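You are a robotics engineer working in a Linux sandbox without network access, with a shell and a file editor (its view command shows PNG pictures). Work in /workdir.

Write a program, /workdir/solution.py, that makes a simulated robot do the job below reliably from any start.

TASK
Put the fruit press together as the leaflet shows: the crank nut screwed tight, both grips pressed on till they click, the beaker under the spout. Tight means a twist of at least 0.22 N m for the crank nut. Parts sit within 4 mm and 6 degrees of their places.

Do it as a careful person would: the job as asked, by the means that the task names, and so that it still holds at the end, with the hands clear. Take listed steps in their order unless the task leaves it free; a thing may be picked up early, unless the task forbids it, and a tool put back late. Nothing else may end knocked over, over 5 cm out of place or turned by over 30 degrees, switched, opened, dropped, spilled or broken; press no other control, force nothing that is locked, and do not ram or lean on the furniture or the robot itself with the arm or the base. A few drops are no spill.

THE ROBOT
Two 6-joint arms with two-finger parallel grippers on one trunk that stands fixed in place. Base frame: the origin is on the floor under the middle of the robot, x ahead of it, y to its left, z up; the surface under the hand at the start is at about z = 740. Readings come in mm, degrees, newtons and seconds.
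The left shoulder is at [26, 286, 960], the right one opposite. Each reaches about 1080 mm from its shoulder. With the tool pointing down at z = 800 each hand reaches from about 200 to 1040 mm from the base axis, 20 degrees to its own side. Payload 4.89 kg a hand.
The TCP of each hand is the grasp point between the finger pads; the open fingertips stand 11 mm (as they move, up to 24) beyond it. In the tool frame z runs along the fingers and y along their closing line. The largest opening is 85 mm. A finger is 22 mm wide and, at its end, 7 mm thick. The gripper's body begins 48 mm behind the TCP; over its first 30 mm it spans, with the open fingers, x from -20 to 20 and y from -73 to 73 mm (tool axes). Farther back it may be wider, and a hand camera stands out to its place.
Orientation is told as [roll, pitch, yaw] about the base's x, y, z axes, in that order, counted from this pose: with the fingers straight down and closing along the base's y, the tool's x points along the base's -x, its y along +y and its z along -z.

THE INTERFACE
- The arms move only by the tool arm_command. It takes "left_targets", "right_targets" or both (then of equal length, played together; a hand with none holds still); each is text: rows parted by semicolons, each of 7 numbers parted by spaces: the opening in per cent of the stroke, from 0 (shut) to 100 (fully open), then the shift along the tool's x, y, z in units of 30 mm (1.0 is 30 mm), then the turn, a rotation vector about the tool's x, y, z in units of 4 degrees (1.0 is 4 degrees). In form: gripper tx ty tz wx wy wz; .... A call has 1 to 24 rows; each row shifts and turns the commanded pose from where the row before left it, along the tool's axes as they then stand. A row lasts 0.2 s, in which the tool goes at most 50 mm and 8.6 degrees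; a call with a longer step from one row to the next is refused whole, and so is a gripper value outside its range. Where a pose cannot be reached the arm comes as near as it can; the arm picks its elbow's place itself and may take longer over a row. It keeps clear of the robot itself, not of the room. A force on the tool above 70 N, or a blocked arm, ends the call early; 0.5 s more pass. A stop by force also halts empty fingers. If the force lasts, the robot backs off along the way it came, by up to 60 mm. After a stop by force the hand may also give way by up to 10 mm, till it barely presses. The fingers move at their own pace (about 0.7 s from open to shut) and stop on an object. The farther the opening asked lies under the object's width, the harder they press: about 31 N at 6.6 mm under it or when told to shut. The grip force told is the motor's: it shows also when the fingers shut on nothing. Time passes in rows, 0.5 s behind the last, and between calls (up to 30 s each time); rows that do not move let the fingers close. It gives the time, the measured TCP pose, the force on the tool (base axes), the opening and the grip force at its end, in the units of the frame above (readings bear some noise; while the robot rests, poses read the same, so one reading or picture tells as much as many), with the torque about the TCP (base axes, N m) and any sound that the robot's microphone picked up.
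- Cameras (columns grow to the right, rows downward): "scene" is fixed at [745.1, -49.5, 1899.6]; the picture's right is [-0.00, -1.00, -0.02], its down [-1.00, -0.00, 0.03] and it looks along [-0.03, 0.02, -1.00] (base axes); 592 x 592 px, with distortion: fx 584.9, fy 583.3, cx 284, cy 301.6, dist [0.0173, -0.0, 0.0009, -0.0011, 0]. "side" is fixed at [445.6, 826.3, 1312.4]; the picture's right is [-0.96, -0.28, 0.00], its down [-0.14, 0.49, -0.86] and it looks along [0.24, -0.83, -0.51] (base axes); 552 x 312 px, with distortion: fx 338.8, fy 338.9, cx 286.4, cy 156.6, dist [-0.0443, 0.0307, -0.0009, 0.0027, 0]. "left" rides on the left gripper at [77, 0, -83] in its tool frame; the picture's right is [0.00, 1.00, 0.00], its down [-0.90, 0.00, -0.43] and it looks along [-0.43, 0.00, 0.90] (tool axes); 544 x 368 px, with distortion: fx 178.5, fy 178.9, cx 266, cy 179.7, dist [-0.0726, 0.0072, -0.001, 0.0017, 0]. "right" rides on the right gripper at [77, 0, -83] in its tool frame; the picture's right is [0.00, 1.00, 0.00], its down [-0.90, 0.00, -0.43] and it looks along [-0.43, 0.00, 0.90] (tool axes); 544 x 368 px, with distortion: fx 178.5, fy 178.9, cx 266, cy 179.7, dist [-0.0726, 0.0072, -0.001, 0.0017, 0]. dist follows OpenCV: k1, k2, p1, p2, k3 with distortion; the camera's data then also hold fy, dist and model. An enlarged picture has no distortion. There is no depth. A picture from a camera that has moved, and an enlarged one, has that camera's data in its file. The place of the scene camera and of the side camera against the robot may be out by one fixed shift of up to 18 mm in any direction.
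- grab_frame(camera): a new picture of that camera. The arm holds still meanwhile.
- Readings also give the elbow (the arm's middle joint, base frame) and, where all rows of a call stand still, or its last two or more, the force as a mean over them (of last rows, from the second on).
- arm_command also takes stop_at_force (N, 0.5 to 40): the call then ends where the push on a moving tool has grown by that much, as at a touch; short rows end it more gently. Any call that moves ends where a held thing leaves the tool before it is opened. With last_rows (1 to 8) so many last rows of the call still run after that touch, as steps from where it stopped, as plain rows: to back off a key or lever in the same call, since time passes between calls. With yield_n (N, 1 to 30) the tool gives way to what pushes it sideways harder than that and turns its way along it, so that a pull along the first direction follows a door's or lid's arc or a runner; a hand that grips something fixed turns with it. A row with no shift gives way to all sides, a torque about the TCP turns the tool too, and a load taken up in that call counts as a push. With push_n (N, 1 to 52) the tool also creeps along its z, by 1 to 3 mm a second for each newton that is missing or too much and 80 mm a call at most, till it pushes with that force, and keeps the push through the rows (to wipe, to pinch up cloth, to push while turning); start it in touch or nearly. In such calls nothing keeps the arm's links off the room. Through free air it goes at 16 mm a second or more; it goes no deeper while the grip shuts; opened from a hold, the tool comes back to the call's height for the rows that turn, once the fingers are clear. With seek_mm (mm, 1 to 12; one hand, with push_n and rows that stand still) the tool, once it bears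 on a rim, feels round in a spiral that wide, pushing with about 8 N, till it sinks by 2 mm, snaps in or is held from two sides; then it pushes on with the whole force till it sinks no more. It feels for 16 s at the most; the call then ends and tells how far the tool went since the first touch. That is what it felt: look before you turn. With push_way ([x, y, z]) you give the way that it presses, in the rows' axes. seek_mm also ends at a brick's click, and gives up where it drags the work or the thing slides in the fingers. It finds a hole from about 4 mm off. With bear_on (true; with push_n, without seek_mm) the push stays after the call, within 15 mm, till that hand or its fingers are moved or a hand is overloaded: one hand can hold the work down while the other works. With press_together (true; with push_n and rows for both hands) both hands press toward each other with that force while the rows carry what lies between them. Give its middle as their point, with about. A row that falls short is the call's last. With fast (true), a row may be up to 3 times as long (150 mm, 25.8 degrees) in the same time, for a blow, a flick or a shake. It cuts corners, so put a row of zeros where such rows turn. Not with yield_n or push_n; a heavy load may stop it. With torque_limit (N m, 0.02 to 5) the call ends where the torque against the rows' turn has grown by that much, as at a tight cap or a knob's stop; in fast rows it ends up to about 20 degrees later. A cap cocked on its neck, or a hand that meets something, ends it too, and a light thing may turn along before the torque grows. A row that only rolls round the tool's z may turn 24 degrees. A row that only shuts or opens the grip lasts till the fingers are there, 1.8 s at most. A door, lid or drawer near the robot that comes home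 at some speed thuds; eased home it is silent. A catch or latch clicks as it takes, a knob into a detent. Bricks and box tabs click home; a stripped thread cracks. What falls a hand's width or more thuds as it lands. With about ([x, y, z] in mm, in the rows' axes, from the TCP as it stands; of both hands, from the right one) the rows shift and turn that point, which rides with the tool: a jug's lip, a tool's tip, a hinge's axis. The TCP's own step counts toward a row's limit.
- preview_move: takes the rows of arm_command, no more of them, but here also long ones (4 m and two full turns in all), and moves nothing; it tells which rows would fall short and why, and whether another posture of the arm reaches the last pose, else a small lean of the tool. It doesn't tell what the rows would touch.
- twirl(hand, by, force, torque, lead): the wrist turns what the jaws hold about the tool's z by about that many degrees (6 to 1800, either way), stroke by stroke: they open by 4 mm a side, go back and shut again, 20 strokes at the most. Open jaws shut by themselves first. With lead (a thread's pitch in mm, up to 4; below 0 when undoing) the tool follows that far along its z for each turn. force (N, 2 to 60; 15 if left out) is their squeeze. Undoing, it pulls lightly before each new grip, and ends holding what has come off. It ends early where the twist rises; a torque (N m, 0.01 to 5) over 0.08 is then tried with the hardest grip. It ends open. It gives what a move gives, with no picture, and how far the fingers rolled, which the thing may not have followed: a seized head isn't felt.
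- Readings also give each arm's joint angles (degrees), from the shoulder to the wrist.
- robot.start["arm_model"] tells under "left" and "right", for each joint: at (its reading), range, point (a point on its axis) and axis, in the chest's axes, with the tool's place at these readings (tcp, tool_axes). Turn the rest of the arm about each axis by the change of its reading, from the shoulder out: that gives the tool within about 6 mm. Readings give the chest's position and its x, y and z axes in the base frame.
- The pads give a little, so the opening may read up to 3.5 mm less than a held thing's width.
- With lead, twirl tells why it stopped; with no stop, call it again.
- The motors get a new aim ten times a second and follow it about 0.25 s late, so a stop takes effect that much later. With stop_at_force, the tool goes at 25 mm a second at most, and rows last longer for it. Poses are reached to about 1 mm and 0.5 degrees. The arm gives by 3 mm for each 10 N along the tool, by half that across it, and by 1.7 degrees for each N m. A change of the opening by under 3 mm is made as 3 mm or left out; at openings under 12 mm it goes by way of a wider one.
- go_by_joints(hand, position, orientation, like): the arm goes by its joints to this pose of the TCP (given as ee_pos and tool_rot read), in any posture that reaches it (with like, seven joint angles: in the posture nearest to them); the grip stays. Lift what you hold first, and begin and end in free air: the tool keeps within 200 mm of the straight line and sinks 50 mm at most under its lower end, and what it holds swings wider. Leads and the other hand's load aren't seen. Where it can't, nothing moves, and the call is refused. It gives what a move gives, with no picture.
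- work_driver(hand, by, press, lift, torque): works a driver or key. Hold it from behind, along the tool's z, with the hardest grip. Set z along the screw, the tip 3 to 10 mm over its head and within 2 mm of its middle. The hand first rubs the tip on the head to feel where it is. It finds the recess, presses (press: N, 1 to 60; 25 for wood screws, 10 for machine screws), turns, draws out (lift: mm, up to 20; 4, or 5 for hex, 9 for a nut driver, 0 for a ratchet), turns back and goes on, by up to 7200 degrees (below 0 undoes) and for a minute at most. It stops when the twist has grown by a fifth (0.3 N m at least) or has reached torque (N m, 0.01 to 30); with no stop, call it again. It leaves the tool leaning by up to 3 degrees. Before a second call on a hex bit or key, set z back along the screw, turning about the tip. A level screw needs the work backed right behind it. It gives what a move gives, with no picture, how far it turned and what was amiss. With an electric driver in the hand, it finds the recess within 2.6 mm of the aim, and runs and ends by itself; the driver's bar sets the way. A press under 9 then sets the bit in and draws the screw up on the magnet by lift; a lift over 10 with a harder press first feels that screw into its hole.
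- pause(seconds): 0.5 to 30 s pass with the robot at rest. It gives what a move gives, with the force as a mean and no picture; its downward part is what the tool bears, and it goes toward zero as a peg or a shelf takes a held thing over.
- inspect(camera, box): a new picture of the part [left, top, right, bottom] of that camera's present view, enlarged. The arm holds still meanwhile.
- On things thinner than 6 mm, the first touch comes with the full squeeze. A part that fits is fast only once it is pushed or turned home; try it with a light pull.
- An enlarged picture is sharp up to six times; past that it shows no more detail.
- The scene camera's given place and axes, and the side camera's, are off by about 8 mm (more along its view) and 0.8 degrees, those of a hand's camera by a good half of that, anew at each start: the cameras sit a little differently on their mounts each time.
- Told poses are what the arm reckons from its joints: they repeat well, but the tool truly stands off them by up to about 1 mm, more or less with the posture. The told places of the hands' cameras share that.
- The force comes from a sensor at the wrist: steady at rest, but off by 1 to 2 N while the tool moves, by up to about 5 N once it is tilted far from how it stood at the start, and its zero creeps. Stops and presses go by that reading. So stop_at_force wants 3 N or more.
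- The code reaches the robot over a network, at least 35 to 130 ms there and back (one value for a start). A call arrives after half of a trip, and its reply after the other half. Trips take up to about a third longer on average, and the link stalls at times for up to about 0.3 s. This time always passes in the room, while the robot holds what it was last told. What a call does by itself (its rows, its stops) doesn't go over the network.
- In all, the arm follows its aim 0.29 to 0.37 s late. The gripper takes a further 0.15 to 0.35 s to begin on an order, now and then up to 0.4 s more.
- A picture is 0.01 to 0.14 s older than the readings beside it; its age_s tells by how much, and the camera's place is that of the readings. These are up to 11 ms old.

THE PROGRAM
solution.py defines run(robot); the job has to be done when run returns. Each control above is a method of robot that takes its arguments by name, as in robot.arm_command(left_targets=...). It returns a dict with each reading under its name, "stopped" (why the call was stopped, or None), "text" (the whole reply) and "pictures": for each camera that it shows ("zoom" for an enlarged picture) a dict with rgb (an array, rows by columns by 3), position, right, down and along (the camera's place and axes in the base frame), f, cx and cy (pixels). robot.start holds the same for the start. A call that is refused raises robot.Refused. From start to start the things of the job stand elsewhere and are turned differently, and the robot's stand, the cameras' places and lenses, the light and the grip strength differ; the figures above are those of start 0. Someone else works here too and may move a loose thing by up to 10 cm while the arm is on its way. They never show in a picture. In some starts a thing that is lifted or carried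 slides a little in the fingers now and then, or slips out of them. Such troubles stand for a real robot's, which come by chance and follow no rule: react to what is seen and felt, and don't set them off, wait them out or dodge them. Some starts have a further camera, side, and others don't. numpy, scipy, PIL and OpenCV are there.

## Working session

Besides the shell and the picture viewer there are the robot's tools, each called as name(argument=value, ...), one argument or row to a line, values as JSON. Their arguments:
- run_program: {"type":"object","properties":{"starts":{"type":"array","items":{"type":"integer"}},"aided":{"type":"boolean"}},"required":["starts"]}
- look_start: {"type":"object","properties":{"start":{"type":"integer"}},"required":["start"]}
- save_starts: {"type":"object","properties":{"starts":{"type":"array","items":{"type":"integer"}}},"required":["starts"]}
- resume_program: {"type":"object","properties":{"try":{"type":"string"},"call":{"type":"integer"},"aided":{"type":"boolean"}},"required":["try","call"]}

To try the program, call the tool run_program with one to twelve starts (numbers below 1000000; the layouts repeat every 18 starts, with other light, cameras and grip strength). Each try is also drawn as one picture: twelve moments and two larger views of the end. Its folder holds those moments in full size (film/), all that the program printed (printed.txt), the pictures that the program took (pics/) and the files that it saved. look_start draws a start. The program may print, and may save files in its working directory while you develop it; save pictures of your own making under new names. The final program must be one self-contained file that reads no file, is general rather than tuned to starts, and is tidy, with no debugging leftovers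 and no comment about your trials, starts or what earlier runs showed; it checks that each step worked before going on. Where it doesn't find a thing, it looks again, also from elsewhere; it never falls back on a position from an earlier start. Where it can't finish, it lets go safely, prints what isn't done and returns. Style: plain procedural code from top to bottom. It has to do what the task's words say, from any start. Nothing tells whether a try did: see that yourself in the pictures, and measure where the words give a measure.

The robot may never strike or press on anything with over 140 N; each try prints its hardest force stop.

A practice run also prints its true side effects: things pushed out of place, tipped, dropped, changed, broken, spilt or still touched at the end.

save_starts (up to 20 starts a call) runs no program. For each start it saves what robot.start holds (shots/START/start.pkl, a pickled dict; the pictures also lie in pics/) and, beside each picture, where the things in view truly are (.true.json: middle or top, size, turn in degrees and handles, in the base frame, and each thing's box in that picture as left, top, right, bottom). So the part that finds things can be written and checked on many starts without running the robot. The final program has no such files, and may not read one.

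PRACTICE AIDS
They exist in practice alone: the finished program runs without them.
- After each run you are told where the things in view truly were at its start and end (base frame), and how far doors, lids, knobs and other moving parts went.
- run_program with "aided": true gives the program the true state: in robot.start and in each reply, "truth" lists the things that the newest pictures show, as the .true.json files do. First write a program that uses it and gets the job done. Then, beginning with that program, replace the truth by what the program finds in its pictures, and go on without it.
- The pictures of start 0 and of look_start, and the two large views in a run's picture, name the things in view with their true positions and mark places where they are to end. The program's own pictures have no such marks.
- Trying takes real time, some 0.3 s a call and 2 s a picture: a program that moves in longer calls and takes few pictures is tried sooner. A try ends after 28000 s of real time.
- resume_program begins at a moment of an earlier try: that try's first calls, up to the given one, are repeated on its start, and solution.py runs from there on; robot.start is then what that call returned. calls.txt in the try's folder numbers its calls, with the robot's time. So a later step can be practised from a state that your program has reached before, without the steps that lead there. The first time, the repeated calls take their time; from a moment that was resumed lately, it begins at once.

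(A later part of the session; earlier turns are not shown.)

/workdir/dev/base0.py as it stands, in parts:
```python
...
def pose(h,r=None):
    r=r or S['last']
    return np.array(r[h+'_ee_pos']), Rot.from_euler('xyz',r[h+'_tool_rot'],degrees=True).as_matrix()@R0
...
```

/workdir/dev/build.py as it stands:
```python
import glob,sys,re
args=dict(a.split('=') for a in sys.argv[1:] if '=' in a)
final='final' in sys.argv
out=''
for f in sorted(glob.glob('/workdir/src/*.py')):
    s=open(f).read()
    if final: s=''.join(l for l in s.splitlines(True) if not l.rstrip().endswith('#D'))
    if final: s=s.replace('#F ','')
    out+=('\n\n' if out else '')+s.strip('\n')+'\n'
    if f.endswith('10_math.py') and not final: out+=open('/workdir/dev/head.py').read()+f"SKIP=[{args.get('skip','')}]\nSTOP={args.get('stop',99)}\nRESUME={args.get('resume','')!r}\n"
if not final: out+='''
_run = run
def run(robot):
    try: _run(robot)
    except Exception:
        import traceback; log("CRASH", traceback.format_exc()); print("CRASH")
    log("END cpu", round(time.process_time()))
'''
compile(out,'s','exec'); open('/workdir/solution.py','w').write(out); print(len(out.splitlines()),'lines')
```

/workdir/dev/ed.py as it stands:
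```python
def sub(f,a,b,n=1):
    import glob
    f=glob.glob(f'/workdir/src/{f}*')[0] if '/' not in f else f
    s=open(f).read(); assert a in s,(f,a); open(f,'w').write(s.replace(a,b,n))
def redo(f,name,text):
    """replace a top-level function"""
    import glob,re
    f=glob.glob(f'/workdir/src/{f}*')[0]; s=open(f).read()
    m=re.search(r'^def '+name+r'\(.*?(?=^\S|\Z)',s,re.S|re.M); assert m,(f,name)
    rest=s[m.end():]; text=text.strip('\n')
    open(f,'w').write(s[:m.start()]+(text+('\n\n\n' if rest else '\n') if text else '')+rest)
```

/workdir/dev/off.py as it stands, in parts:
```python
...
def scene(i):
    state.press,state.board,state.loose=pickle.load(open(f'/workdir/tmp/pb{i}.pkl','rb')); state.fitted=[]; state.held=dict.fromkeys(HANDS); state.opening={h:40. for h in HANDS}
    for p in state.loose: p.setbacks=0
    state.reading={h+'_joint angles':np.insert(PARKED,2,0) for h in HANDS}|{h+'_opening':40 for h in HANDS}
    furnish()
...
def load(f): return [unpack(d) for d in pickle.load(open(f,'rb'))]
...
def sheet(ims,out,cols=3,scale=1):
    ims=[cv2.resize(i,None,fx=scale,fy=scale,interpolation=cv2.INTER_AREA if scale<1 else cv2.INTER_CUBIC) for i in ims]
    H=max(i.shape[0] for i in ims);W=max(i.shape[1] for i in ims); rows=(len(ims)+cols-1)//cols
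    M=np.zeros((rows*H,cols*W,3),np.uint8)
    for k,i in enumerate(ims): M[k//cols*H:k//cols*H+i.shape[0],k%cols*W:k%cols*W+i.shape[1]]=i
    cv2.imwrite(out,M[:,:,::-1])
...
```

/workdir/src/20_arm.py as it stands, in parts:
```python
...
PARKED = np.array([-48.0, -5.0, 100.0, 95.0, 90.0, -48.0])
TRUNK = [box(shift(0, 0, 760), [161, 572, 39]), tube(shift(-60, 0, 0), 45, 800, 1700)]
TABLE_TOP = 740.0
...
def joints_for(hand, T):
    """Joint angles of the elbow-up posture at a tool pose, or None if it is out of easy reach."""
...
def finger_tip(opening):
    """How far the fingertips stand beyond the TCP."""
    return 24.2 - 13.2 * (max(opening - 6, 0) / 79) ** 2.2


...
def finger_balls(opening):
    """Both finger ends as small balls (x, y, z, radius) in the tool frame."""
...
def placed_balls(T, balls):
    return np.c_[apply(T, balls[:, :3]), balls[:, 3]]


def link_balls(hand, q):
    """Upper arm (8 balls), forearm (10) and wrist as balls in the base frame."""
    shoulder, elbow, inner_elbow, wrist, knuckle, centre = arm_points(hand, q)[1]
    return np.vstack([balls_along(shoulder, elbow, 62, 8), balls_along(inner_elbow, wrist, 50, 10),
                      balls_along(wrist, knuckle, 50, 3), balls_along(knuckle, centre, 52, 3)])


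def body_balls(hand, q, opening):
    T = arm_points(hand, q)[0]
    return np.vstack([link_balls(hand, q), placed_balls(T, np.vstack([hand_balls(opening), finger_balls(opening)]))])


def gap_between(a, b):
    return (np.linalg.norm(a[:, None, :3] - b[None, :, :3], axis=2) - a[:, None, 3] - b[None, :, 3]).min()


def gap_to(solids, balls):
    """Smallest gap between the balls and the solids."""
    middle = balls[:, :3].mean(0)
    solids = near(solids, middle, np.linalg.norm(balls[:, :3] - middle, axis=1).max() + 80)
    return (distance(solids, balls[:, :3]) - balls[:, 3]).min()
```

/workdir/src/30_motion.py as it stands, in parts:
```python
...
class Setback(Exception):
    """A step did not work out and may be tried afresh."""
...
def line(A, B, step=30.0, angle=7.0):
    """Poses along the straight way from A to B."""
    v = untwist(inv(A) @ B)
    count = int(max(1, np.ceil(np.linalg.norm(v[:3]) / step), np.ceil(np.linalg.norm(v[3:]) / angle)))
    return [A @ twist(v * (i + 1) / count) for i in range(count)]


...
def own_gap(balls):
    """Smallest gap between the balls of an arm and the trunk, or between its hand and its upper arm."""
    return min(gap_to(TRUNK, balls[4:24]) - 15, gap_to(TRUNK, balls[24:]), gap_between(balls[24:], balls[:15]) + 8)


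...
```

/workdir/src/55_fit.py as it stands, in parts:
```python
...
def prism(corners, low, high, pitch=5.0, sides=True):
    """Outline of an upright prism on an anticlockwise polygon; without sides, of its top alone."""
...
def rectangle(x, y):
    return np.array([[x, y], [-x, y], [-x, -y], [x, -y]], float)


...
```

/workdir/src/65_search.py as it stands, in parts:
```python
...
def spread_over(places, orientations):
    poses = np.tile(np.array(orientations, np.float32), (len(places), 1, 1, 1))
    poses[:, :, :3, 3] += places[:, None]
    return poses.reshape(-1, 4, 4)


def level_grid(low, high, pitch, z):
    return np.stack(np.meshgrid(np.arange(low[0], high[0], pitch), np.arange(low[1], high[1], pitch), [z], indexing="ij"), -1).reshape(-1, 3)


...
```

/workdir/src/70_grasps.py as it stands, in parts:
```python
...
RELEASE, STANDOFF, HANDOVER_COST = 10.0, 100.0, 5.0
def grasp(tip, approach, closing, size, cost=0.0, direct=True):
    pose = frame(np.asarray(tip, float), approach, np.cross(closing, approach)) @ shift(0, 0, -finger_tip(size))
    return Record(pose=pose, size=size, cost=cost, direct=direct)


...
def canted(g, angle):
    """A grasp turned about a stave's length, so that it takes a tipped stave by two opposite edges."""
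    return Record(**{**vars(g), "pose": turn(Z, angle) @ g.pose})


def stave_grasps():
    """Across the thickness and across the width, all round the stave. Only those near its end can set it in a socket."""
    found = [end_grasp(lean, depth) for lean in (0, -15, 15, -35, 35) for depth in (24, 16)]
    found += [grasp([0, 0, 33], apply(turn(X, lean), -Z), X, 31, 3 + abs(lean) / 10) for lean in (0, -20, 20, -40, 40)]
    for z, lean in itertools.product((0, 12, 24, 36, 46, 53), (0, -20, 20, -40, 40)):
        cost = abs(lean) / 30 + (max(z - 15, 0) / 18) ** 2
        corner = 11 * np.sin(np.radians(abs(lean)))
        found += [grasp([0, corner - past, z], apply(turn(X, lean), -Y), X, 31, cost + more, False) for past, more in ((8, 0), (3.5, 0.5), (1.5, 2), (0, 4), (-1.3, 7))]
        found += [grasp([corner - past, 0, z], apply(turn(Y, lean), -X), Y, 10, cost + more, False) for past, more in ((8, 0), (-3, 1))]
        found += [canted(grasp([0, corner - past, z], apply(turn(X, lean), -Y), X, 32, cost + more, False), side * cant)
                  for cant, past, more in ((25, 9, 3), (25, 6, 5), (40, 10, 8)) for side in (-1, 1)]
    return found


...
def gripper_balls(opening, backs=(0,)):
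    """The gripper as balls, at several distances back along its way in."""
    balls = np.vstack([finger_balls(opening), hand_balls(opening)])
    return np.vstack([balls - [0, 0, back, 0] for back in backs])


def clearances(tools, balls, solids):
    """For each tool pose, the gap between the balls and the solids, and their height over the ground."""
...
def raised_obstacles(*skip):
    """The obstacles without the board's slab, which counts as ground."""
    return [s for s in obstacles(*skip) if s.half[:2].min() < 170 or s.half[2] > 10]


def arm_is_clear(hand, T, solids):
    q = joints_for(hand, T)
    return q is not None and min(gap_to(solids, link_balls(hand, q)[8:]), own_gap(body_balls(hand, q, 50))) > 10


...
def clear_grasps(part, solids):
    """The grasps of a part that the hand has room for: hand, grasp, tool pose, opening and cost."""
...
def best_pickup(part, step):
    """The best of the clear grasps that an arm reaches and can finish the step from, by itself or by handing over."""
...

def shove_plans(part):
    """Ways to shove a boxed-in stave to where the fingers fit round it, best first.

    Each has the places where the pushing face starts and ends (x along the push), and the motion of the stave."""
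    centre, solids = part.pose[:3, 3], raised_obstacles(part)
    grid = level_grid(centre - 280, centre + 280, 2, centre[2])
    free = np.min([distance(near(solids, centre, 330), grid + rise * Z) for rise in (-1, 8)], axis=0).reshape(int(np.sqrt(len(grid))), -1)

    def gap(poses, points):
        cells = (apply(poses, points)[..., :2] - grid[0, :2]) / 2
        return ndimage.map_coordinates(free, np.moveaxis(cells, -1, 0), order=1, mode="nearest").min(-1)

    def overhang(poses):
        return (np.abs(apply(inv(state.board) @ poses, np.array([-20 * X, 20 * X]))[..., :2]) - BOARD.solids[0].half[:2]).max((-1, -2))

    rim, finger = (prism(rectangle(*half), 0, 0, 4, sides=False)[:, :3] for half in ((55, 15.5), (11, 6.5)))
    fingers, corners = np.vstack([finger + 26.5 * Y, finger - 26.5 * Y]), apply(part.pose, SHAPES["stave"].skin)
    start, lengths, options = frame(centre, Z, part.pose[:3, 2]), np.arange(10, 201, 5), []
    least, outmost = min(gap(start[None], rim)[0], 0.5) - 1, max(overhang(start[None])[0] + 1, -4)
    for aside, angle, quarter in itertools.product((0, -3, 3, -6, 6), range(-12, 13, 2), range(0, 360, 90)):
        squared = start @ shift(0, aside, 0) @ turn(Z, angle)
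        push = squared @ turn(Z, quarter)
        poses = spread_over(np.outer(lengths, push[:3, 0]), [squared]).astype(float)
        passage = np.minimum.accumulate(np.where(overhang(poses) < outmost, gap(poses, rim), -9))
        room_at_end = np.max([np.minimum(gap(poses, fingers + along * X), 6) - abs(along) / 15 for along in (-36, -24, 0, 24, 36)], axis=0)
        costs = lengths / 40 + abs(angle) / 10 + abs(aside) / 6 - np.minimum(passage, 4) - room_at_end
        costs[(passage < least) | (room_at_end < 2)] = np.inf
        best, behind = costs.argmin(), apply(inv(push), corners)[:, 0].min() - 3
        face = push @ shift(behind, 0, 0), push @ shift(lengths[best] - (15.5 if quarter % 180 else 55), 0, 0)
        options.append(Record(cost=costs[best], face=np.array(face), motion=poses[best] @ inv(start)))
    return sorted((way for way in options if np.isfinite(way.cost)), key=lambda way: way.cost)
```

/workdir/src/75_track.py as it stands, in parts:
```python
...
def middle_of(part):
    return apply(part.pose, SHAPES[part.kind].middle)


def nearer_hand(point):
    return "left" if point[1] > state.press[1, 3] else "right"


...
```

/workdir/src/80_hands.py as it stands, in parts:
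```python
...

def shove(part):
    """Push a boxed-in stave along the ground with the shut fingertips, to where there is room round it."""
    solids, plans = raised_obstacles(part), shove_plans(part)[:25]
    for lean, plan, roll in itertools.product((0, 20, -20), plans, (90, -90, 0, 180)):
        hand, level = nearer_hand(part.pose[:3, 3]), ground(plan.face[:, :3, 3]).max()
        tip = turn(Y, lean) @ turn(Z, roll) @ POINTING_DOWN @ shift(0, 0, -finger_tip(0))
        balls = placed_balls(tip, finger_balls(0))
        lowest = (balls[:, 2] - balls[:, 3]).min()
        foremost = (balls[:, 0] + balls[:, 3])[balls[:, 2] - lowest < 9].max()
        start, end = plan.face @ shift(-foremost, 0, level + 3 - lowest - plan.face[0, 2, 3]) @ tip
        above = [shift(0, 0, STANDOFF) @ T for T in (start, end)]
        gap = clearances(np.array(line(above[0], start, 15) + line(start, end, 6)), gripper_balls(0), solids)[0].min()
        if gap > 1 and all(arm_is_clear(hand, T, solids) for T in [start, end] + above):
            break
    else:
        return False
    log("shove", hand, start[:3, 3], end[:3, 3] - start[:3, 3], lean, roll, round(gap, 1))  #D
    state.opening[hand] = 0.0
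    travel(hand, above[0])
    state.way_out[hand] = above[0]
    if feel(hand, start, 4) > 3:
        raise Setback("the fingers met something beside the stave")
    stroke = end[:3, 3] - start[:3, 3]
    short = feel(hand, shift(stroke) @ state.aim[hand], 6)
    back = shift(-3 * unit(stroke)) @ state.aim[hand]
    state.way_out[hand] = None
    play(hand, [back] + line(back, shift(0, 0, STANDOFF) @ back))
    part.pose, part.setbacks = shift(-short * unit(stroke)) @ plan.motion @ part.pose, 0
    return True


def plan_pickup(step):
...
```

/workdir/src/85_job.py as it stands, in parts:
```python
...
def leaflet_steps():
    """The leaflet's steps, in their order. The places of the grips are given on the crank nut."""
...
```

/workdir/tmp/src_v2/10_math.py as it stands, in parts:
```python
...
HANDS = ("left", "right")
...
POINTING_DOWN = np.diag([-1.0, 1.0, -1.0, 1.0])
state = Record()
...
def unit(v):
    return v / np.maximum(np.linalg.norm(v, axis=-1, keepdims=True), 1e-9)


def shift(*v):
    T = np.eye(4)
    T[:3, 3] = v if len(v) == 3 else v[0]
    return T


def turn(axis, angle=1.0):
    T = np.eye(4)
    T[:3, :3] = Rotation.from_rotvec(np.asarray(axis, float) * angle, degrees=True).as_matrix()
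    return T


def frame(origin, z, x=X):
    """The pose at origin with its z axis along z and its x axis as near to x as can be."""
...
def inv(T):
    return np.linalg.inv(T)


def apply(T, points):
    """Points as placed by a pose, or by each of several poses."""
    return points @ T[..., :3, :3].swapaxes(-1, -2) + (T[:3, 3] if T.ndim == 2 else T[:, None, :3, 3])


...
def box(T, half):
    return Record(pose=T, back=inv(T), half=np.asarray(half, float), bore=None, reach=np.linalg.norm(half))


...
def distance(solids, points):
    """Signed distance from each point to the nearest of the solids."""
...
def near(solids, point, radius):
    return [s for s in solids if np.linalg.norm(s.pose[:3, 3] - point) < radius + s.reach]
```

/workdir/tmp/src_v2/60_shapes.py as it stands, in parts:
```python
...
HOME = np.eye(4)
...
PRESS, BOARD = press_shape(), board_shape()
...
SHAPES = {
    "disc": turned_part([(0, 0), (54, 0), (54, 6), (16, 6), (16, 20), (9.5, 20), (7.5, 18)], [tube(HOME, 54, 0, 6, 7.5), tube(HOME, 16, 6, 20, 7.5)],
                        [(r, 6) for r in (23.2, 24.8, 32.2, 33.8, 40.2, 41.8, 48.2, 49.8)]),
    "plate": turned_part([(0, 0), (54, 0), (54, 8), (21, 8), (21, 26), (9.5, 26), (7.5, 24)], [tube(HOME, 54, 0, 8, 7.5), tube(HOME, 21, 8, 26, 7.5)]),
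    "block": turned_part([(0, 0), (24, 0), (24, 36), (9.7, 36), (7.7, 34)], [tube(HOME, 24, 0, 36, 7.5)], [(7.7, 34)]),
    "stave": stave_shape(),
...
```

```bash
cd /workdir; export OMP_NUM_THREADS=1; cat > tmp/e.py <<'E'
exec(open('/workdir/dev/ed.py').read())
sub('70',"""        found += [canted(grasp([0, corner - past, z], apply(turn(X, lean), -Y), X, 32, cost + more, False), side * cant)
                  for cant, past, more in ((25, 9, 3), (25, 6, 5), (40, 10, 8)) for side in (-1, 1)]""","""        found += [canted(grasp([0, corner - past, z], apply(turn(X, lean), -Y), X, 32, cost + more, False), cant)
                  for past, more in ((9, 3), (6, 5)) for cant in (-25, 25)]""")
redo('70','shove_plans','''
def shove_plans(part):
    """Ways to shove a boxed-in stave to where it lies flat and the fingers fit round it, best first.

    Each has the places on the ground where the pushing face starts and ends (x along the push), and the stave's new pose."""
    on_board = part.pose[2, 3] > state.board[2, 3] + 2
    centre = np.r_[part.pose[:2, 3], state.board[2, 3] - 12 * (not on_board)]
    solids = raised_obstacles(part) + ([] if on_board else [box(state.board, [*BOARD.solids[0].half[:2], 60])])
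    grid = level_grid(centre - 280, centre + 280, 2, centre[2])
    free = np.min([distance(near(solids, centre, 330), grid + rise * Z) for rise in (4, 13)], axis=0).reshape(int(np.sqrt(len(grid))), -1)

    def gap(poses, points):
        cells = (apply(poses, points)[..., :2] - grid[0, :2]) / 2
        return ndimage.map_coordinates(free, np.moveaxis(cells, -1, 0), order=1, mode="nearest").min(-1)

    def overhang(poses):
        bounds = BOARD.solids[0].half[:2] + (-4 if on_board else np.array([20, 110]))
        return (np.abs(apply(inv(state.board) @ poses, np.array([-20 * X, 20 * X]))[..., :2]) - bounds).max((-1, -2))

    rim, finger = (prism(rectangle(*half), 0, 0, 4, sides=False)[:, :3] for half in ((55, 15.5), (11, 6.5)))
    fingers, corners = np.vstack([finger + 26.5 * Y, finger - 26.5 * Y]), apply(part.pose, SHAPES["stave"].skin)
    start, lengths, options = frame(centre, Z, part.pose[:3, 2]), np.arange(10, 201, 5), []
    least, outmost = min(gap(start[None], rim)[0], 0.5) - 1, max(overhang(start[None])[0] + 1, 0)
    for aside, angle, quarter in itertools.product((0, -3, 3, -6, 6), range(-12, 13, 2), range(0, 360, 90)):
        squared = start @ shift(0, aside, 0) @ turn(Z, angle)
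        push = squared @ turn(Z, quarter)
        poses = spread_over(np.outer(lengths, push[:3, 0]), [squared]).astype(float)
        gaps = np.where(overhang(poses) < outmost, gap(poses, rim), -99)
        passage = np.minimum.accumulate(gaps)
        room_at_end = np.max([np.minimum(gap(poses, fingers + along * X), 6) - abs(along) / 15 for along in (-36, -24, 0, 24, 36)], axis=0)
        cramped = np.maximum(TRUNK[0].half[0] + 120 - poses[:, 0, 3], 0) / 15
        costs = lengths / 40 + abs(angle) / 3 + abs(aside) / 6 + cramped - np.minimum(passage, 4) - np.minimum(gaps, 8) / 2 - room_at_end
        costs[(passage < least) | (gaps < 0) | (room_at_end < 2)] = np.inf
        best, behind = costs.argmin(), apply(inv(push), corners)[:, 0].min() - 3
        face = push @ shift(behind, 0, 0), push @ shift(lengths[best] - (15.5 if quarter % 180 else 55), 0, 0)
        options.append(Record(cost=costs[best], face=np.array(face), pose=poses[best] @ frame(5 * Z, X, Y)))
    return sorted((way for way in options if np.isfinite(way.cost)), key=lambda way: way.cost)
''')
redo('80','shove','''
def shove(part):
    """Push a boxed-in stave along the ground with the shut fingertips, to where there is room round it."""
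    solids, plans, hand = raised_obstacles(part), shove_plans(part)[:12], nearer_hand(part.pose[:3, 3])
    leans = [HOME] + [turn(axis, angle) for angle in (20, 40) for axis in (Y, -Y, X, -X)]
    for plan, lean, roll in itertools.product(plans, leans, (90, -90, 0, 180)):
        tip = lean @ turn(Z, roll) @ POINTING_DOWN @ shift(0, 0, -finger_tip(0))
        balls = placed_balls(tip, finger_balls(0))
        lowest = (balls[:, 2] - balls[:, 3]).min()
        low = balls[balls[:, 2] - lowest < 9]
        start, end = plan.face @ shift(-(low[:, 0] + low[:, 3]).max(), -low[:, 1].mean(), 3 - lowest) @ tip
        above = [shift(0, 0, STANDOFF) @ T for T in (start, end)]
        if all(arm_is_clear(hand, T, solids) for T in [start, end] + above):
            gaps, heights = clearances(np.array(line(above[0], start, 15) + line(start, end, 6)), gripper_balls(0), solids)
            if min(gaps.min(), heights.min()) > 1:
                break
    else:
        return
    log("shove", hand, start[:3, 3], end[:3, 3] - start[:3, 3], start[:3, 2], roll, round(gaps.min(), 1))  #D
    state.opening[hand] = 0.0
    travel(hand, above[0])
    state.way_out[hand] = above[0]
    if feel(hand, start, 4) > 3:
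        raise Setback("the fingers met something beside the stave")
    stroke = end[:3, 3] - start[:3, 3]
    short = feel(hand, shift(stroke) @ state.aim[hand], 6)
    back = shift(-3 * unit(stroke)) @ state.aim[hand]
    state.way_out[hand] = None
    play(hand, [back] + line(back, shift(0, 0, STANDOFF) @ back))
    part.pose, part.setbacks = shift(-short * unit(stroke)) @ plan.pose, 0
''')
E
python tmp/e.py; cat > tmp/q.py <<'E'
exec(open('/workdir/dev/off.py').read())
def travel(hand,T): pass
def feel(*a): return 0
def play(*a): pass
def log(*a): print(*a)
ims=[]
for i,at in ((9,[-238,402,-1]),(0,[-152,267,6]),(12,[-152,338,5])):
    scene(i); state.way_out={}; state.aim={h:np.eye(4) for h in HANDS}
    st=[p for p in state.loose if p.kind=='stave']
    p=min(st,key=lambda p:np.linalg.norm(middle_of(p)-state.press[:3,3]-at))
    state.loose=[q for q in state.loose if q.kind in('hoop','beaker') or q is p]; c=middle_of(p)
    for k in range(3):
        ims.append(plan(c,170,300,mark=p))
        w=best_pickup(p,leaflet_steps()[8]); print(i,middle_of(p),w and w.cost)
        if not w: t=time.time(); shove(p); print(time.time()-t)
sheet(ims,'tmp/a.png',3)
E
python tmp/q.py
```

```text
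9 [212.36 431.33 751.22] None
shove left [215.23 366.29 767.57] [-0.1  92.84  0.  ] [-0.64 -0.   -0.77] -90 9.3
1.4192230701446533
9 [206.27 521.32 744.17] None
1.406263828277588
9 [206.27 521.32 744.17] None
1.1589891910552979
0 [648.22 247.6  757.18] None
shove left [651.04 313.86 779.26] [  -7.18 -168.96    0.  ] [ 0.  0. -1.] 90 8.8
1.696415901184082
0 [641.21  82.75 756.66] 7.937830434937856
0 [641.21  82.75 756.66] 7.937830434937856
12 [397.45 368.   756.69] None
shove left [391.19 302.71 778.65] [ 3.16 63.34  0.  ] [ 0.  0. -1.] -90 8.2
1.1761806011199951
12 [397.45 428.18 756.05] 9.191296382567419
12 [397.45 428.18 756.05] 9.191296382567419
```

View /workdir/tmp/a.png

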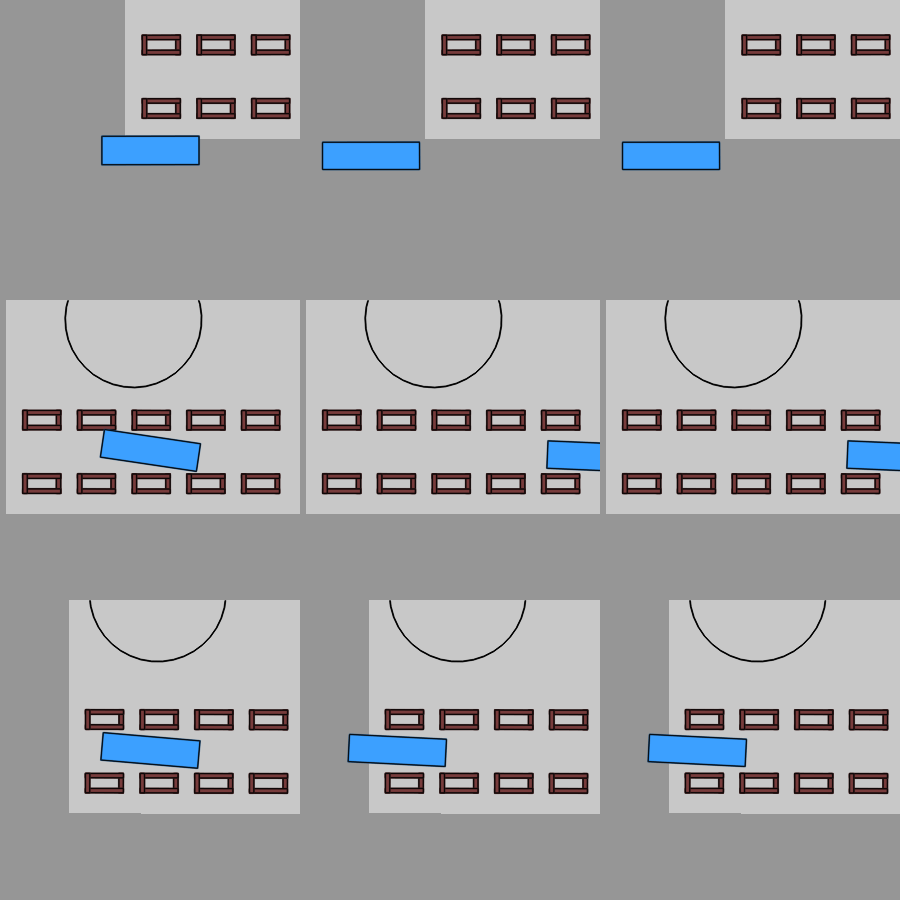

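```bash
cd /workdir; export OMP_NUM_THREADS=1; cat > tmp/q2.py <<'E'
exec(open('/workdir/dev/off.py').read())
scene(9)
st=[p for p in state.loose if p.kind=='stave']
p=st[0]; p.pose=frame(np.array([206.27,521.32,744.17]),Y,X); state.loose=[p]
S=raised_obstacles(p)
P=shove_plans(p); print(len(P))
for w in P[:12]: print(round(w.cost,1),w.pose[:3,3],w.face[0,:3,0])
plan=P[0]
for lean,roll in itertools.product([HOME] + [turn(axis, angle) for angle in (20, 40, 50) for axis in (Y, -Y, X, -X)],(90,-90,0,180)):
        tip = lean @ turn(Z, roll) @ POINTING_DOWN @ shift(0, 0, -finger_tip(0))
        balls = placed_balls(tip, finger_balls(0))
        lowest = (balls[:, 2] - balls[:, 3]).min()
        low = balls[balls[:, 2] - lowest < 9]
        start, end = plan.face @ shift(-(low[:, 0] + low[:, 3]).max(), -low[:, 1].mean(), 3 - lowest) @ tip
        above = [shift(0, 0, STANDOFF) @ T for T in (start, end)]
        qs=[joints_for('left',T) for T in [start,end]+above]
        if qs[0] is not None: print(start[:3,3],start[:3,2],roll,qs[0].round(),[None if q is None else round(own_gap(body_balls('left',q,50))) for q in qs])
E
python tmp/q2.py
```

```text
108
-11.7 [281.27 521.32 744.17] [ 1. -0.  0.]
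-11.5 [281.22 523.94 744.17] [1.   0.03 0.  ]
-11.3 [279.27 521.32 744.17] [ 1. -0.  0.]
-11.1 [283.27 521.32 744.17] [ 1. -0.  0.]
-11.0 [279.23 523.76 744.17] [1.   0.03 0.  ]
-10.9 [282.27 521.32 744.17] [ 1. -0.  0.]
-10.8 [283.22 524.11 744.17] [1.   0.03 0.  ]
-10.8 [281.09 526.55 744.17] [1.   0.07 0.  ]
-10.6 [282.23 523.76 744.17] [1.   0.03 0.  ]
-10.6 [280.27 521.32 744.17] [ 1. -0.  0.]
-10.3 [284.09 526.55 744.17] [1.   0.07 0.  ]
-10.3 [280.22 524.11 744.17] [1.   0.03 0.  ]
[192.03 521.32 765.  ] [-0.64  0.   -0.77] 90 [-45.  11. 153. 133. 117.  52.] [-6, 71, 50, 100]
[192.03 521.32 765.  ] [-0.64  0.   -0.77] -90 [ -45.   11.  153.  133.  117. -128.] [-6, 71, 50, 100]
[188.65 521.32 767.57] [-0.64  0.   -0.77] 0 [-46.  10. 154. 133. 118. -38.] [6, 84, 51, 103]
[188.65 521.32 767.57] [-0.64  0.   -0.77] 180 [-46.  10. 154. 133. 118. 142.] [6, 84, 51, 103]
[180.77 530.12 767.57] [-0.   -0.64 -0.77] 90 [-93.   6. 153. 119.  92.  -2.] [-22, 34, 46, 80]
[176.37 534.23 765.  ] [-0.   -0.64 -0.77] 0 [-94.   7. 153. 120.  92. -93.] [-1, 35, 30, 78]
[176.37 534.23 765.  ] [-0.   -0.64 -0.77] 180 [-94.   7. 153. 120.  92.  87.] [-1, 67, 30, 78]
[186.97 521.32 762.88] [-0.77  0.   -0.64] 90 [-42.  18. 148. 124. 121.  60.] [-10, 68, 40, 100]
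[186.97 521.32 762.88] [-0.77  0.   -0.64] -90 [ -42.   18.  148.  124.  121. -120.] [-10, 68, 40, 100]
[191.64 521.32 765.95] [-0.77  0.   -0.64] 0 [-41.  17. 147. 123. 120. -30.] [8, 86, 51, 106]
[191.64 521.32 765.95] [-0.77  0.   -0.64] 180 [-41.  17. 147. 123. 120. 150.] [8, 86, 51, 106]
[180.77 533.66 765.95] [-0.   -0.77 -0.64] 90 [-93.  15. 147. 112.  92.  -2.] [-23, 33, 46, 80]
[176.37 534.78 762.88] [-0.   -0.77 -0.64] 0 [-93.  15. 147. 113.  93. -92.] [-1, 33, 27, 85]
[176.37 534.78 762.88] [-0.   -0.77 -0.64] 180 [-93.  15. 147. 113.  93.  88.] [-1, 66, 27, 85]
```

```bash
cd /workdir; export OMP_NUM_THREADS=1; cat > tmp/q2.py <<'E'
exec(open('/workdir/dev/off.py').read())
scene(9)
st=[p for p in state.loose if p.kind=='stave']
p=st[0]; p.pose=frame(np.array([206.27,521.32,744.17]),Y,X); state.loose=[p]
S=raised_obstacles(p)
g=clear_grasps(p,S); print(len(g))
n=0
for w in sorted(g,key=lambda w:w.cost):
    qs=[joints_for(w.hand,T) for T in (w.tool, w.tool @ shift(0, 0, -STANDOFF), shift(0, 0, 125) @ w.tool)]
    if qs[0] is None or w.hand=='right': continue
    n+=1
    if n<30: print(w.hand,w.grasp.size,round(w.cost,1),w.tool[:3,3].round(),w.tool[:3,2],qs[0].round(),[None if q is None else (round(gap_to(S,link_balls(w.hand,q)[8:])),round(gap_to(TRUNK, body_balls(w.hand,q,50)[4:])), round(gap_between(body_balls(w.hand,q,50)[24:], body_balls(w.hand,q,50)[:15]) + 8)) for q in qs])
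print(n)
ims=[]
for i in (15,2):
    s=pickle.load(open(f'shots/{i}/start.pkl','rb')); r=s['pictures']['side']['rgb']; h,w=r.shape[:2]
    ims.append(np.ascontiguousarray(r[h-130:,250:500]))
sheet(ims,'tmp/a.png',1,4)
E
python tmp/q2.py
```

```text
900
left 31 5.4 [206. 536. 765.] [ 0.   -0.64 -0.77] [-87.   8. 151. 119.  88.   2.] [(482, -15, 88), (482, 34, 126), (482, 70, 69)]
left 31 5.4 [206. 548. 765.] [ 0.   -0.64 -0.77] [-88.   9. 149. 118.  88.   2.] [(482, -13, 98), (483, 41, 138), (482, 70, 80)]
left 31 5.4 [206. 536. 765.] [ 0.   -0.64 -0.77] [-87.   8. 151. 119.  88.   2.] [(482, -15, 88), (482, 34, 126), (482, 70, 69)]
left 31 5.4 [206. 524. 765.] [ 0.   -0.64 -0.77] [-87.   7. 152. 119.  88.   2.] [(482, -15, 78), (482, 27, 114), (482, 70, 58)]
left 31 5.6 [206. 560. 765.] [ 0.   -0.64 -0.77] [-88.  10. 147. 118.  88.   2.] [(482, -7, 108), (483, 48, 149), (482, 70, 91)]
left 31 5.6 [206. 512. 765.] [ 0.   -0.64 -0.77] [-87.   6. 154. 120.  88.   2.] [(482, -15, 69), (482, 25, 102), (482, 70, 47)]
left 31 6.7 [206. 572. 765.] [ 0.   -0.64 -0.77] [-88.  12. 146. 117.  89.   2.] [(482, 5, 118), (483, 57, 161), (482, 70, 103)]
left 31 6.7 [206. 500. 765.] [ 0.   -0.64 -0.77] [-87.   4. 156. 120.  88.   2.] [(482, -15, 60), (482, 25, 91), (482, 70, 36)]
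left 31 6.9 [206. 536. 767.] [ 0.   -0.64 -0.77] [-87.   8. 151. 118.  88.   2.] [(482, -13, 87), (482, 35, 126), (482, 72, 69)]
left 31 6.9 [206. 548. 767.] [ 0.   -0.64 -0.77] [-88.   9. 149. 118.  88.   2.] [(482, -13, 97), (483, 42, 138), (482, 72, 81)]
left 31 6.9 [206. 536. 767.] [ 0.   -0.64 -0.77] [-87.   8. 151. 118.  88.   2.] [(482, -13, 87), (482, 35, 126), (482, 72, 69)]
left 31 6.9 [206. 524. 767.] [ 0.   -0.64 -0.77] [-87.   6. 152. 119.  88.   2.] [(482, -13, 77), (482, 29, 114), (482, 72, 58)]
left 31 7.1 [206. 560. 767.] [ 0.   -0.64 -0.77] [-88.  10. 147. 117.  88.   2.] [(482, -7, 107), (483, 50, 149), (482, 72, 92)]
left 31 7.1 [206. 512. 767.] [ 0.   -0.64 -0.77] [-87.   5. 154. 119.  88.   2.] [(482, -13, 68), (482, 26, 102), (482, 72, 47)]
left 31 8.2 [206. 572. 767.] [ 0.   -0.64 -0.77] [-88.  11. 146. 117.  89.   2.] [(482, 5, 118), (483, 58, 161), (482, 72, 103)]
left 31 8.2 [206. 500. 767.] [ 0.   -0.64 -0.77] [-87.   4. 156. 119.  88.   2.] [(482, -13, 59), (482, 26, 90), (482, 72, 37)]
left 31 8.4 [206. 582. 765.] [ 0.   -0.64 -0.77] [-88.  12. 144. 117.  89.   2.] [(482, 8, 127), (484, 65, 171), (482, 70, 112)]
left 31 8.4 [206. 582. 766.] [ 0.   -0.34 -0.94] [-87.  -0. 156. 136.  89.   3.] [(482, 6, 97), (482, 55, 105), (482, 72, 76)]
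left 31 8.4 [206. 575. 768.] [ 0.   -0.34 -0.94] [-87.  -2. 157. 135.  89.   3.] [(482, -1, 91), (482, 53, 98), (482, 73, 70)]
left 31 8.9 [206. 536. 769.] [ 0.   -0.64 -0.77] [-87.   7. 151. 118.  88.   2.] [(482, -13, 86), (482, 36, 126), (482, 74, 70)]
left 31 8.9 [206. 548. 769.] [ 0.   -0.64 -0.77] [-88.   8. 149. 117.  88.   2.] [(482, -13, 96), (483, 43, 138), (482, 74, 81)]
left 31 8.9 [206. 536. 769.] [ 0.   -0.64 -0.77] [-87.   7. 151. 118.  88.   2.] [(482, -13, 86), (482, 36, 126), (482, 74, 70)]
left 31 8.9 [206. 524. 769.] [ 0.   -0.64 -0.77] [-87.   6. 152. 118.  88.   2.] [(482, -13, 76), (482, 30, 114), (482, 74, 59)]
left 31 9.1 [206. 560. 769.] [ 0.   -0.64 -0.77] [-88.  10. 147. 117.  88.   2.] [(482, -7, 106), (483, 51, 149), (482, 74, 92)]
left 31 9.1 [206. 512. 769.] [ 0.   -0.64 -0.77] [-87.   5. 154. 119.  88.   2.] [(482, -13, 67), (482, 28, 102), (482, 74, 48)]
left 31 9.8 [206. 589. 765.] [ 0.   -0.64 -0.77] [-88.  13. 143. 116.  89.   2.] [(482, 10, 133), (484, 71, 177), (482, 71, 119)]
left 31 9.9 [206. 582. 767.] [ 0.   -0.64 -0.77] [-88.  12. 144. 116.  89.   2.] [(482, 8, 126), (484, 66, 171), (482, 72, 112)]
left 31 9.9 [206. 490. 767.] [ 0.   -0.64 -0.77] [-87.   3. 157. 120.  88.   2.] [(482, -13, 52), (482, 26, 81), (482, 72, 28)]
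left 31 9.9 [206. 582. 768.] [ 0.   -0.34 -0.94] [-87.  -1. 156. 135.  89.   3.] [(482, 6, 96), (482, 57, 105), (482, 74, 77)]
50
```

View /workdir/tmp/a.png

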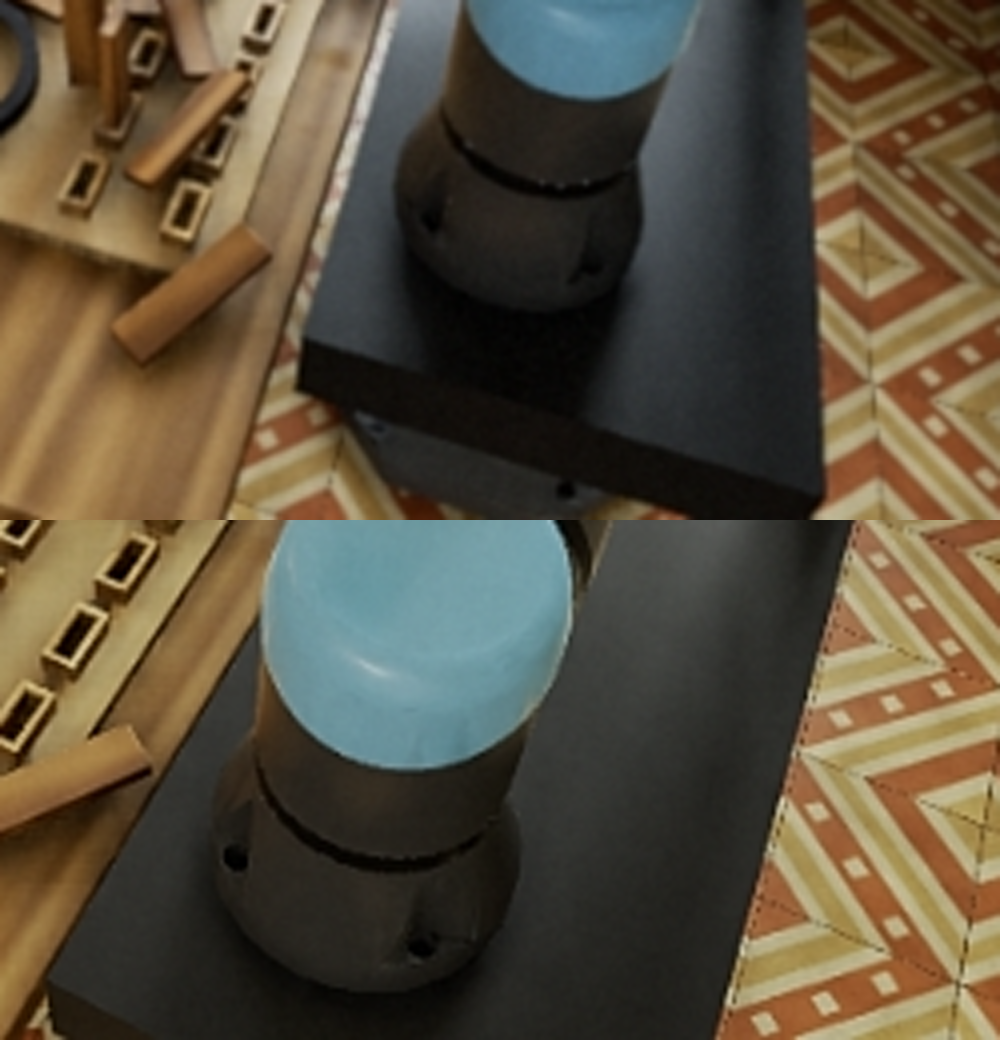

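```bash
cd /workdir; export OMP_NUM_THREADS=1; cat > tmp/e.py <<'E'
exec(open('/workdir/dev/ed.py').read())
sub('20',"TRUNK = [box(shift(0, 0, 760), [161, 572, 39])","TRUNK = [box(shift(0, 0, 777), [161, 572, 22])")
sub('30',"gap_to(TRUNK, balls[24:]), ","gap_to(TRUNK, balls[24:]) + 2, ")
sub('70',"cramped = np.maximum(TRUNK[0].half[0] + 120 - poses[:, 0, 3], 0) / 15","cramped = np.maximum(120 - distance(TRUNK, apply(poses, np.array([-55 * X, 55 * X]))).max(1), 0) / 8")
E
python tmp/e.py; python tmp/q.py; python dev/build.py
```

```text
9 [212.36 431.33 751.22] None
shove left [215.23 366.29 767.57] [ -0.13 117.84   0.  ] [-0.64 -0.   -0.77] -90 9.3
0.8945045471191406
9 [206.24 546.32 744.17] 10.297490065666345
9 [206.24 546.32 744.17] 10.297490065666345
0 [648.22 247.6  757.18] None
shove left [651.04 313.86 779.26] [  -7.18 -168.96    0.  ] [ 0.  0. -1.] 90 8.8
1.145841121673584
0 [641.21  82.75 756.66] 7.937830434937856
0 [641.21  82.75 756.66] 7.937830434937856
12 [397.45 368.   756.69] None
shove left [391.19 302.71 778.65] [ 3.16 63.34  0.  ] [ 0.  0. -1.] -90 8.2
1.3120856285095215
12 [397.45 428.18 756.05] 9.191296382567419
12 [397.45 428.18 756.05] 9.191296382567419
2082 lines
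```

run_program(
  starts=[18,27,30,20,22,23,34,26,32,25,21,19],
)

```text
start 18: the program ran to its end; ended at 2117 s after 853 calls; force stops 0; side effects: none; picture: runs/013_start18/film.png
truly, at the start (base frame, mm): drain disc middle [845.0, -220.0, 762.0], turned -90.0 degrees; pressing plate middle [845.0, -370.0, 765.0], turned -90.0 degrees; packing block middle [695.0, -167.0, 770.0], turned -46.0 degrees; packing block middle [725.0, -300.0, 770.0], turned -90.0 degrees; thrust washer middle [635.0, -356.0, 757.0], turned -130.0 degrees; oak stave middle [633.0, 356.0, 807.0], turned -125.0 degrees; oak stave middle [664.0, 37.0, 763.0], turned 162.0 degrees; oak stave middle [648.0, 247.0, 757.0], turned -8.0 degrees; oak stave middle [735.0, 133.0, 757.0], turned 169.0 degrees; oak stave middle [793.0, 99.0, 767.0], turned 173.0 degrees; oak stave middle [710.0, 376.0, 757.0], turned 4.0 degrees; oak stave middle [682.0, 308.0, 807.0], turned -90.0 degrees; oak stave middle [632.0, 308.0, 807.0], turned -111.0 degrees; oak stave middle [891.0, 125.0, 757.0], turned -178.0 degrees; oak stave middle [870.0, 106.0, 766.0], turned -174.0 degrees; iron hoop middle [796.0, 266.0, 761.0], turned -83.0 degrees
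truly, at the end (base frame, mm): drain disc middle [793.0, -17.0, 828.0], turned -119.0 degrees; pressing plate middle [793.0, -17.0, 851.0], turned -19.0 degrees; packing block middle [793.0, -17.0, 918.0], turned 13.0 degrees; packing block middle [793.0, -17.0, 882.0], turned -15.0 degrees; thrust washer middle [794.0, -17.0, 941.0], turned -51.0 degrees; oak stave middle [845.0, 22.0, 873.0], turned -53.0 degrees; oak stave middle [814.0, -79.0, 873.0], turned -161.0 degrees; oak stave middle [728.0, -18.0, 873.0], turned 90.0 degrees; oak stave middle [774.0, -79.0, 873.0], turned 163.0 degrees; oak stave middle [773.0, 44.0, 873.0], turned -161.0 degrees; oak stave middle [742.0, -57.0, 873.0], turned -53.0 degrees; oak stave middle [846.0, -55.0, 873.0], turned 56.0 degrees; oak stave middle [858.0, -17.0, 873.0], turned -89.0 degrees; oak stave middle [741.0, 20.0, 873.0], turned 55.0 degrees; oak stave middle [812.0, 45.0, 873.0], turned 163.0 degrees; iron hoop middle [792.0, -18.0, 921.0], turned -51.0 degrees

start 27: the program did not end by itself; ended at 116 s after 82 calls; force stops 0; side effects: none; picture: runs/013_start27/film.png
truly, at the start (base frame, mm): drain disc middle [495.0, -170.0, 762.0], turned -90.0 degrees; pressing plate middle [583.0, -329.0, 764.0], turned -94.0 degrees; packing block middle [375.0, -160.0, 770.0], turned -90.0 degrees; packing block middle [356.0, -264.0, 770.0], turned -52.0 degrees; thrust washer middle [375.0, -340.0, 757.0], turned -90.0 degrees; oak stave middle [212.0, 433.0, 751.0], turned 180.0 degrees; oak stave middle [348.0, 345.0, 806.0], turned -76.0 degrees; oak stave middle [350.0, 158.0, 769.0], turned 165.0 degrees; oak stave middle [245.0, 122.0, 765.0], turned -71.0 degrees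; oak stave middle [387.0, -107.0, 757.0], turned 88.0 degrees; oak stave middle [519.0, 537.0, 745.0], turned -23.0 degrees; oak stave middle [326.0, 358.0, 807.0], turned -90.0 degrees; oak stave middle [227.0, 269.0, 764.0], turned 100.0 degrees; oak stave middle [399.0, 144.0, 797.0], turned 38.0 degrees; oak stave middle [260.0, 77.0, 757.0], turned 168.0 degrees; iron hoop middle [475.0, 360.0, 761.0], turned -90.0 degrees
truly, at the end (base frame, mm): drain disc middle [495.0, -170.0, 762.0], turned -90.0 degrees; pressing plate middle [583.0, -329.0, 764.0], turned -94.0 degrees; packing block middle [375.0, -160.0, 770.0], turned -90.0 degrees; packing block middle [356.0, -264.0, 770.0], turned -52.0 degrees; thrust washer middle [375.0, -340.0, 757.0], turned -90.0 degrees; oak stave middle [212.0, 433.0, 751.0], turned 180.0 degrees; oak stave middle [348.0, 345.0, 806.0], turned -76.0 degrees; oak stave middle [350.0, 158.0, 769.0], turned 165.0 degrees; oak stave middle [245.0, 122.0, 765.0], turned -71.0 degrees; oak stave middle [387.0, -107.0, 757.0], turned 88.0 degrees; oak stave middle [519.0, 537.0, 745.0], turned -23.0 degrees; oak stave middle [326.0, 358.0, 807.0], turned -90.0 degrees; oak stave middle [227.0, 269.0, 764.0], turned 100.0 degrees; oak stave middle [399.0, 144.0, 797.0], turned 38.0 degrees; oak stave middle [260.0, 77.0, 757.0], turned 168.0 degrees; iron hoop middle [475.0, 360.0, 761.0], turned -90.0 degrees

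start 30: the program ran to its end; ended at 1873 s after 792 calls; force stops 0; side effects: none; picture: runs/013_start30/film.png
truly, at the start (base frame, mm): drain disc middle [595.0, -170.0, 762.0], turned -90.0 degrees; pressing plate middle [654.0, -329.0, 765.0], turned -10.0 degrees; packing block middle [497.0, -195.0, 770.0], turned 17.0 degrees; packing block middle [529.0, -276.0, 770.0], turned -179.0 degrees; thrust washer middle [517.0, -390.0, 757.0], turned 66.0 degrees; oak stave middle [397.0, 368.0, 757.0], turned -5.0 degrees; oak stave middle [509.0, 228.0, 757.0], turned -78.0 degrees; oak stave middle [540.0, 197.0, 807.0], turned 73.0 degrees; oak stave middle [574.0, 222.0, 774.0], turned 162.0 degrees; oak stave middle [373.0, -144.0, 757.0], turned -72.0 degrees; oak stave middle [408.0, 451.0, 807.0], turned 68.0 degrees; oak stave middle [454.0, 116.0, 761.0], turned 171.0 degrees; oak stave middle [570.0, 149.0, 757.0], turned 88.0 degrees; oak stave middle [394.0, 283.0, 807.0], turned 22.0 degrees; oak stave middle [350.0, -73.0, 757.0], turned 8.0 degrees; iron hoop middle [575.0, 360.0, 761.0], turned -90.0 degrees
truly, at the end (base frame, mm): drain disc middle [546.0, 21.0, 828.0], turned -114.0 degrees; pressing plate middle [546.0, 21.0, 851.0], turned 71.0 degrees; packing block middle [546.0, 21.0, 882.0], turned 84.0 degrees; packing block middle [546.0, 21.0, 918.0], turned 176.0 degrees; thrust washer middle [546.0, 20.0, 941.0], turned 148.0 degrees; oak stave middle [482.0, 16.0, 873.0], turned 95.0 degrees; oak stave middle [521.0, 81.0, 873.0], turned -156.0 degrees; oak stave middle [599.0, -12.0, 873.0], turned 59.0 degrees; oak stave middle [569.0, -36.0, 873.0], turned -157.0 degrees; oak stave middle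 [532.0, -39.0, 873.0], turned 167.0 degrees; oak stave middle [609.0, 27.0, 873.0], turned -85.0 degrees; oak stave middle [497.0, -20.0, 873.0], turned -49.0 degrees; oak stave middle [491.0, 54.0, 873.0], turned -121.0 degrees; oak stave middle [594.0, 62.0, 873.0], turned -49.0 degrees; oak stave middle [560.0, 84.0, 873.0], turned 167.0 degrees; iron hoop middle [550.0, 22.0, 921.0], turned -95.0 degrees

start 20: the simulator could not run this start; take another

start 22: the simulator could not run this start; take another

start 23: the simulator could not run this start; take another

start 34: the simulator could not run this start; take another

start 26: the simulator could not run this start; take another

start 32: the simulator could not run this start; take another

start 25: the simulator could not run this start; take another

start 21: the simulator could not run this start; take another

start 19: the program ran to its end; ended at 1846 s after 779 calls; force stops 0; side effects: none; picture: runs/013_start19/film.png
truly, at the start (base frame, mm): drain disc middle [745.0, -120.0, 762.0], turned -90.0 degrees; pressing plate middle [779.0, -285.0, 765.0], turned -16.0 degrees; packing block middle [638.0, -57.0, 770.0], turned 86.0 degrees; packing block middle [616.0, -138.0, 770.0], turned 137.0 degrees; thrust washer middle [585.0, -329.0, 757.0], turned 105.0 degrees; oak stave middle [567.0, 518.0, 753.0], turned -89.0 degrees; oak stave middle [506.0, 348.0, 779.0], turned -90.0 degrees; oak stave middle [609.0, 261.0, 807.0], turned -18.0 degrees; oak stave middle [595.0, 233.0, 807.0], turned -90.0 degrees; oak stave middle [619.0, 328.0, 774.0], turned 102.0 degrees; oak stave middle [608.0, 436.0, 807.0], turned -141.0 degrees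; oak stave middle [549.0, 355.0, 776.0], turned -12.0 degrees; oak stave middle [574.0, 306.0, 773.0], turned -78.0 degrees; oak stave middle [493.0, -2.0, 757.0], turned -137.0 degrees; oak stave middle [506.0, 46.0, 757.0], turned -134.0 degrees; iron hoop middle [725.0, 410.0, 761.0], turned -90.0 degrees
truly, at the end (base frame, mm): drain disc middle [701.0, 80.0, 828.0], turned -134.0 degrees; pressing plate middle [701.0, 79.0, 851.0], turned 72.0 degrees; packing block middle [700.0, 79.0, 882.0], turned 116.0 degrees; packing block middle [700.0, 80.0, 918.0], turned -158.0 degrees; thrust washer middle [701.0, 79.0, 941.0], turned -130.0 degrees; oak stave middle [636.0, 80.0, 873.0], turned -91.0 degrees; oak stave middle [680.0, 20.0, 873.0], turned 162.0 degrees; oak stave middle [761.0, 80.0, 873.0], turned -90.0 degrees; oak stave middle [750.0, 115.0, 873.0], turned -54.0 degrees; oak stave middle [719.0, 21.0, 873.0], turned 18.0 degrees; oak stave middle [751.0, 43.0, 873.0], turned -126.0 degrees; oak stave middle [721.0, 141.0, 873.0], turned 162.0 degrees; oak stave middle [680.0, 142.0, 873.0], turned -162.0 degrees; oak stave middle [650.0, 115.0, 873.0], turned -126.0 degrees; oak stave middle [649.0, 43.0, 873.0], turned 126.0 degrees; iron hoop middle [704.0, 81.0, 922.0], turned -24.0 degrees
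```

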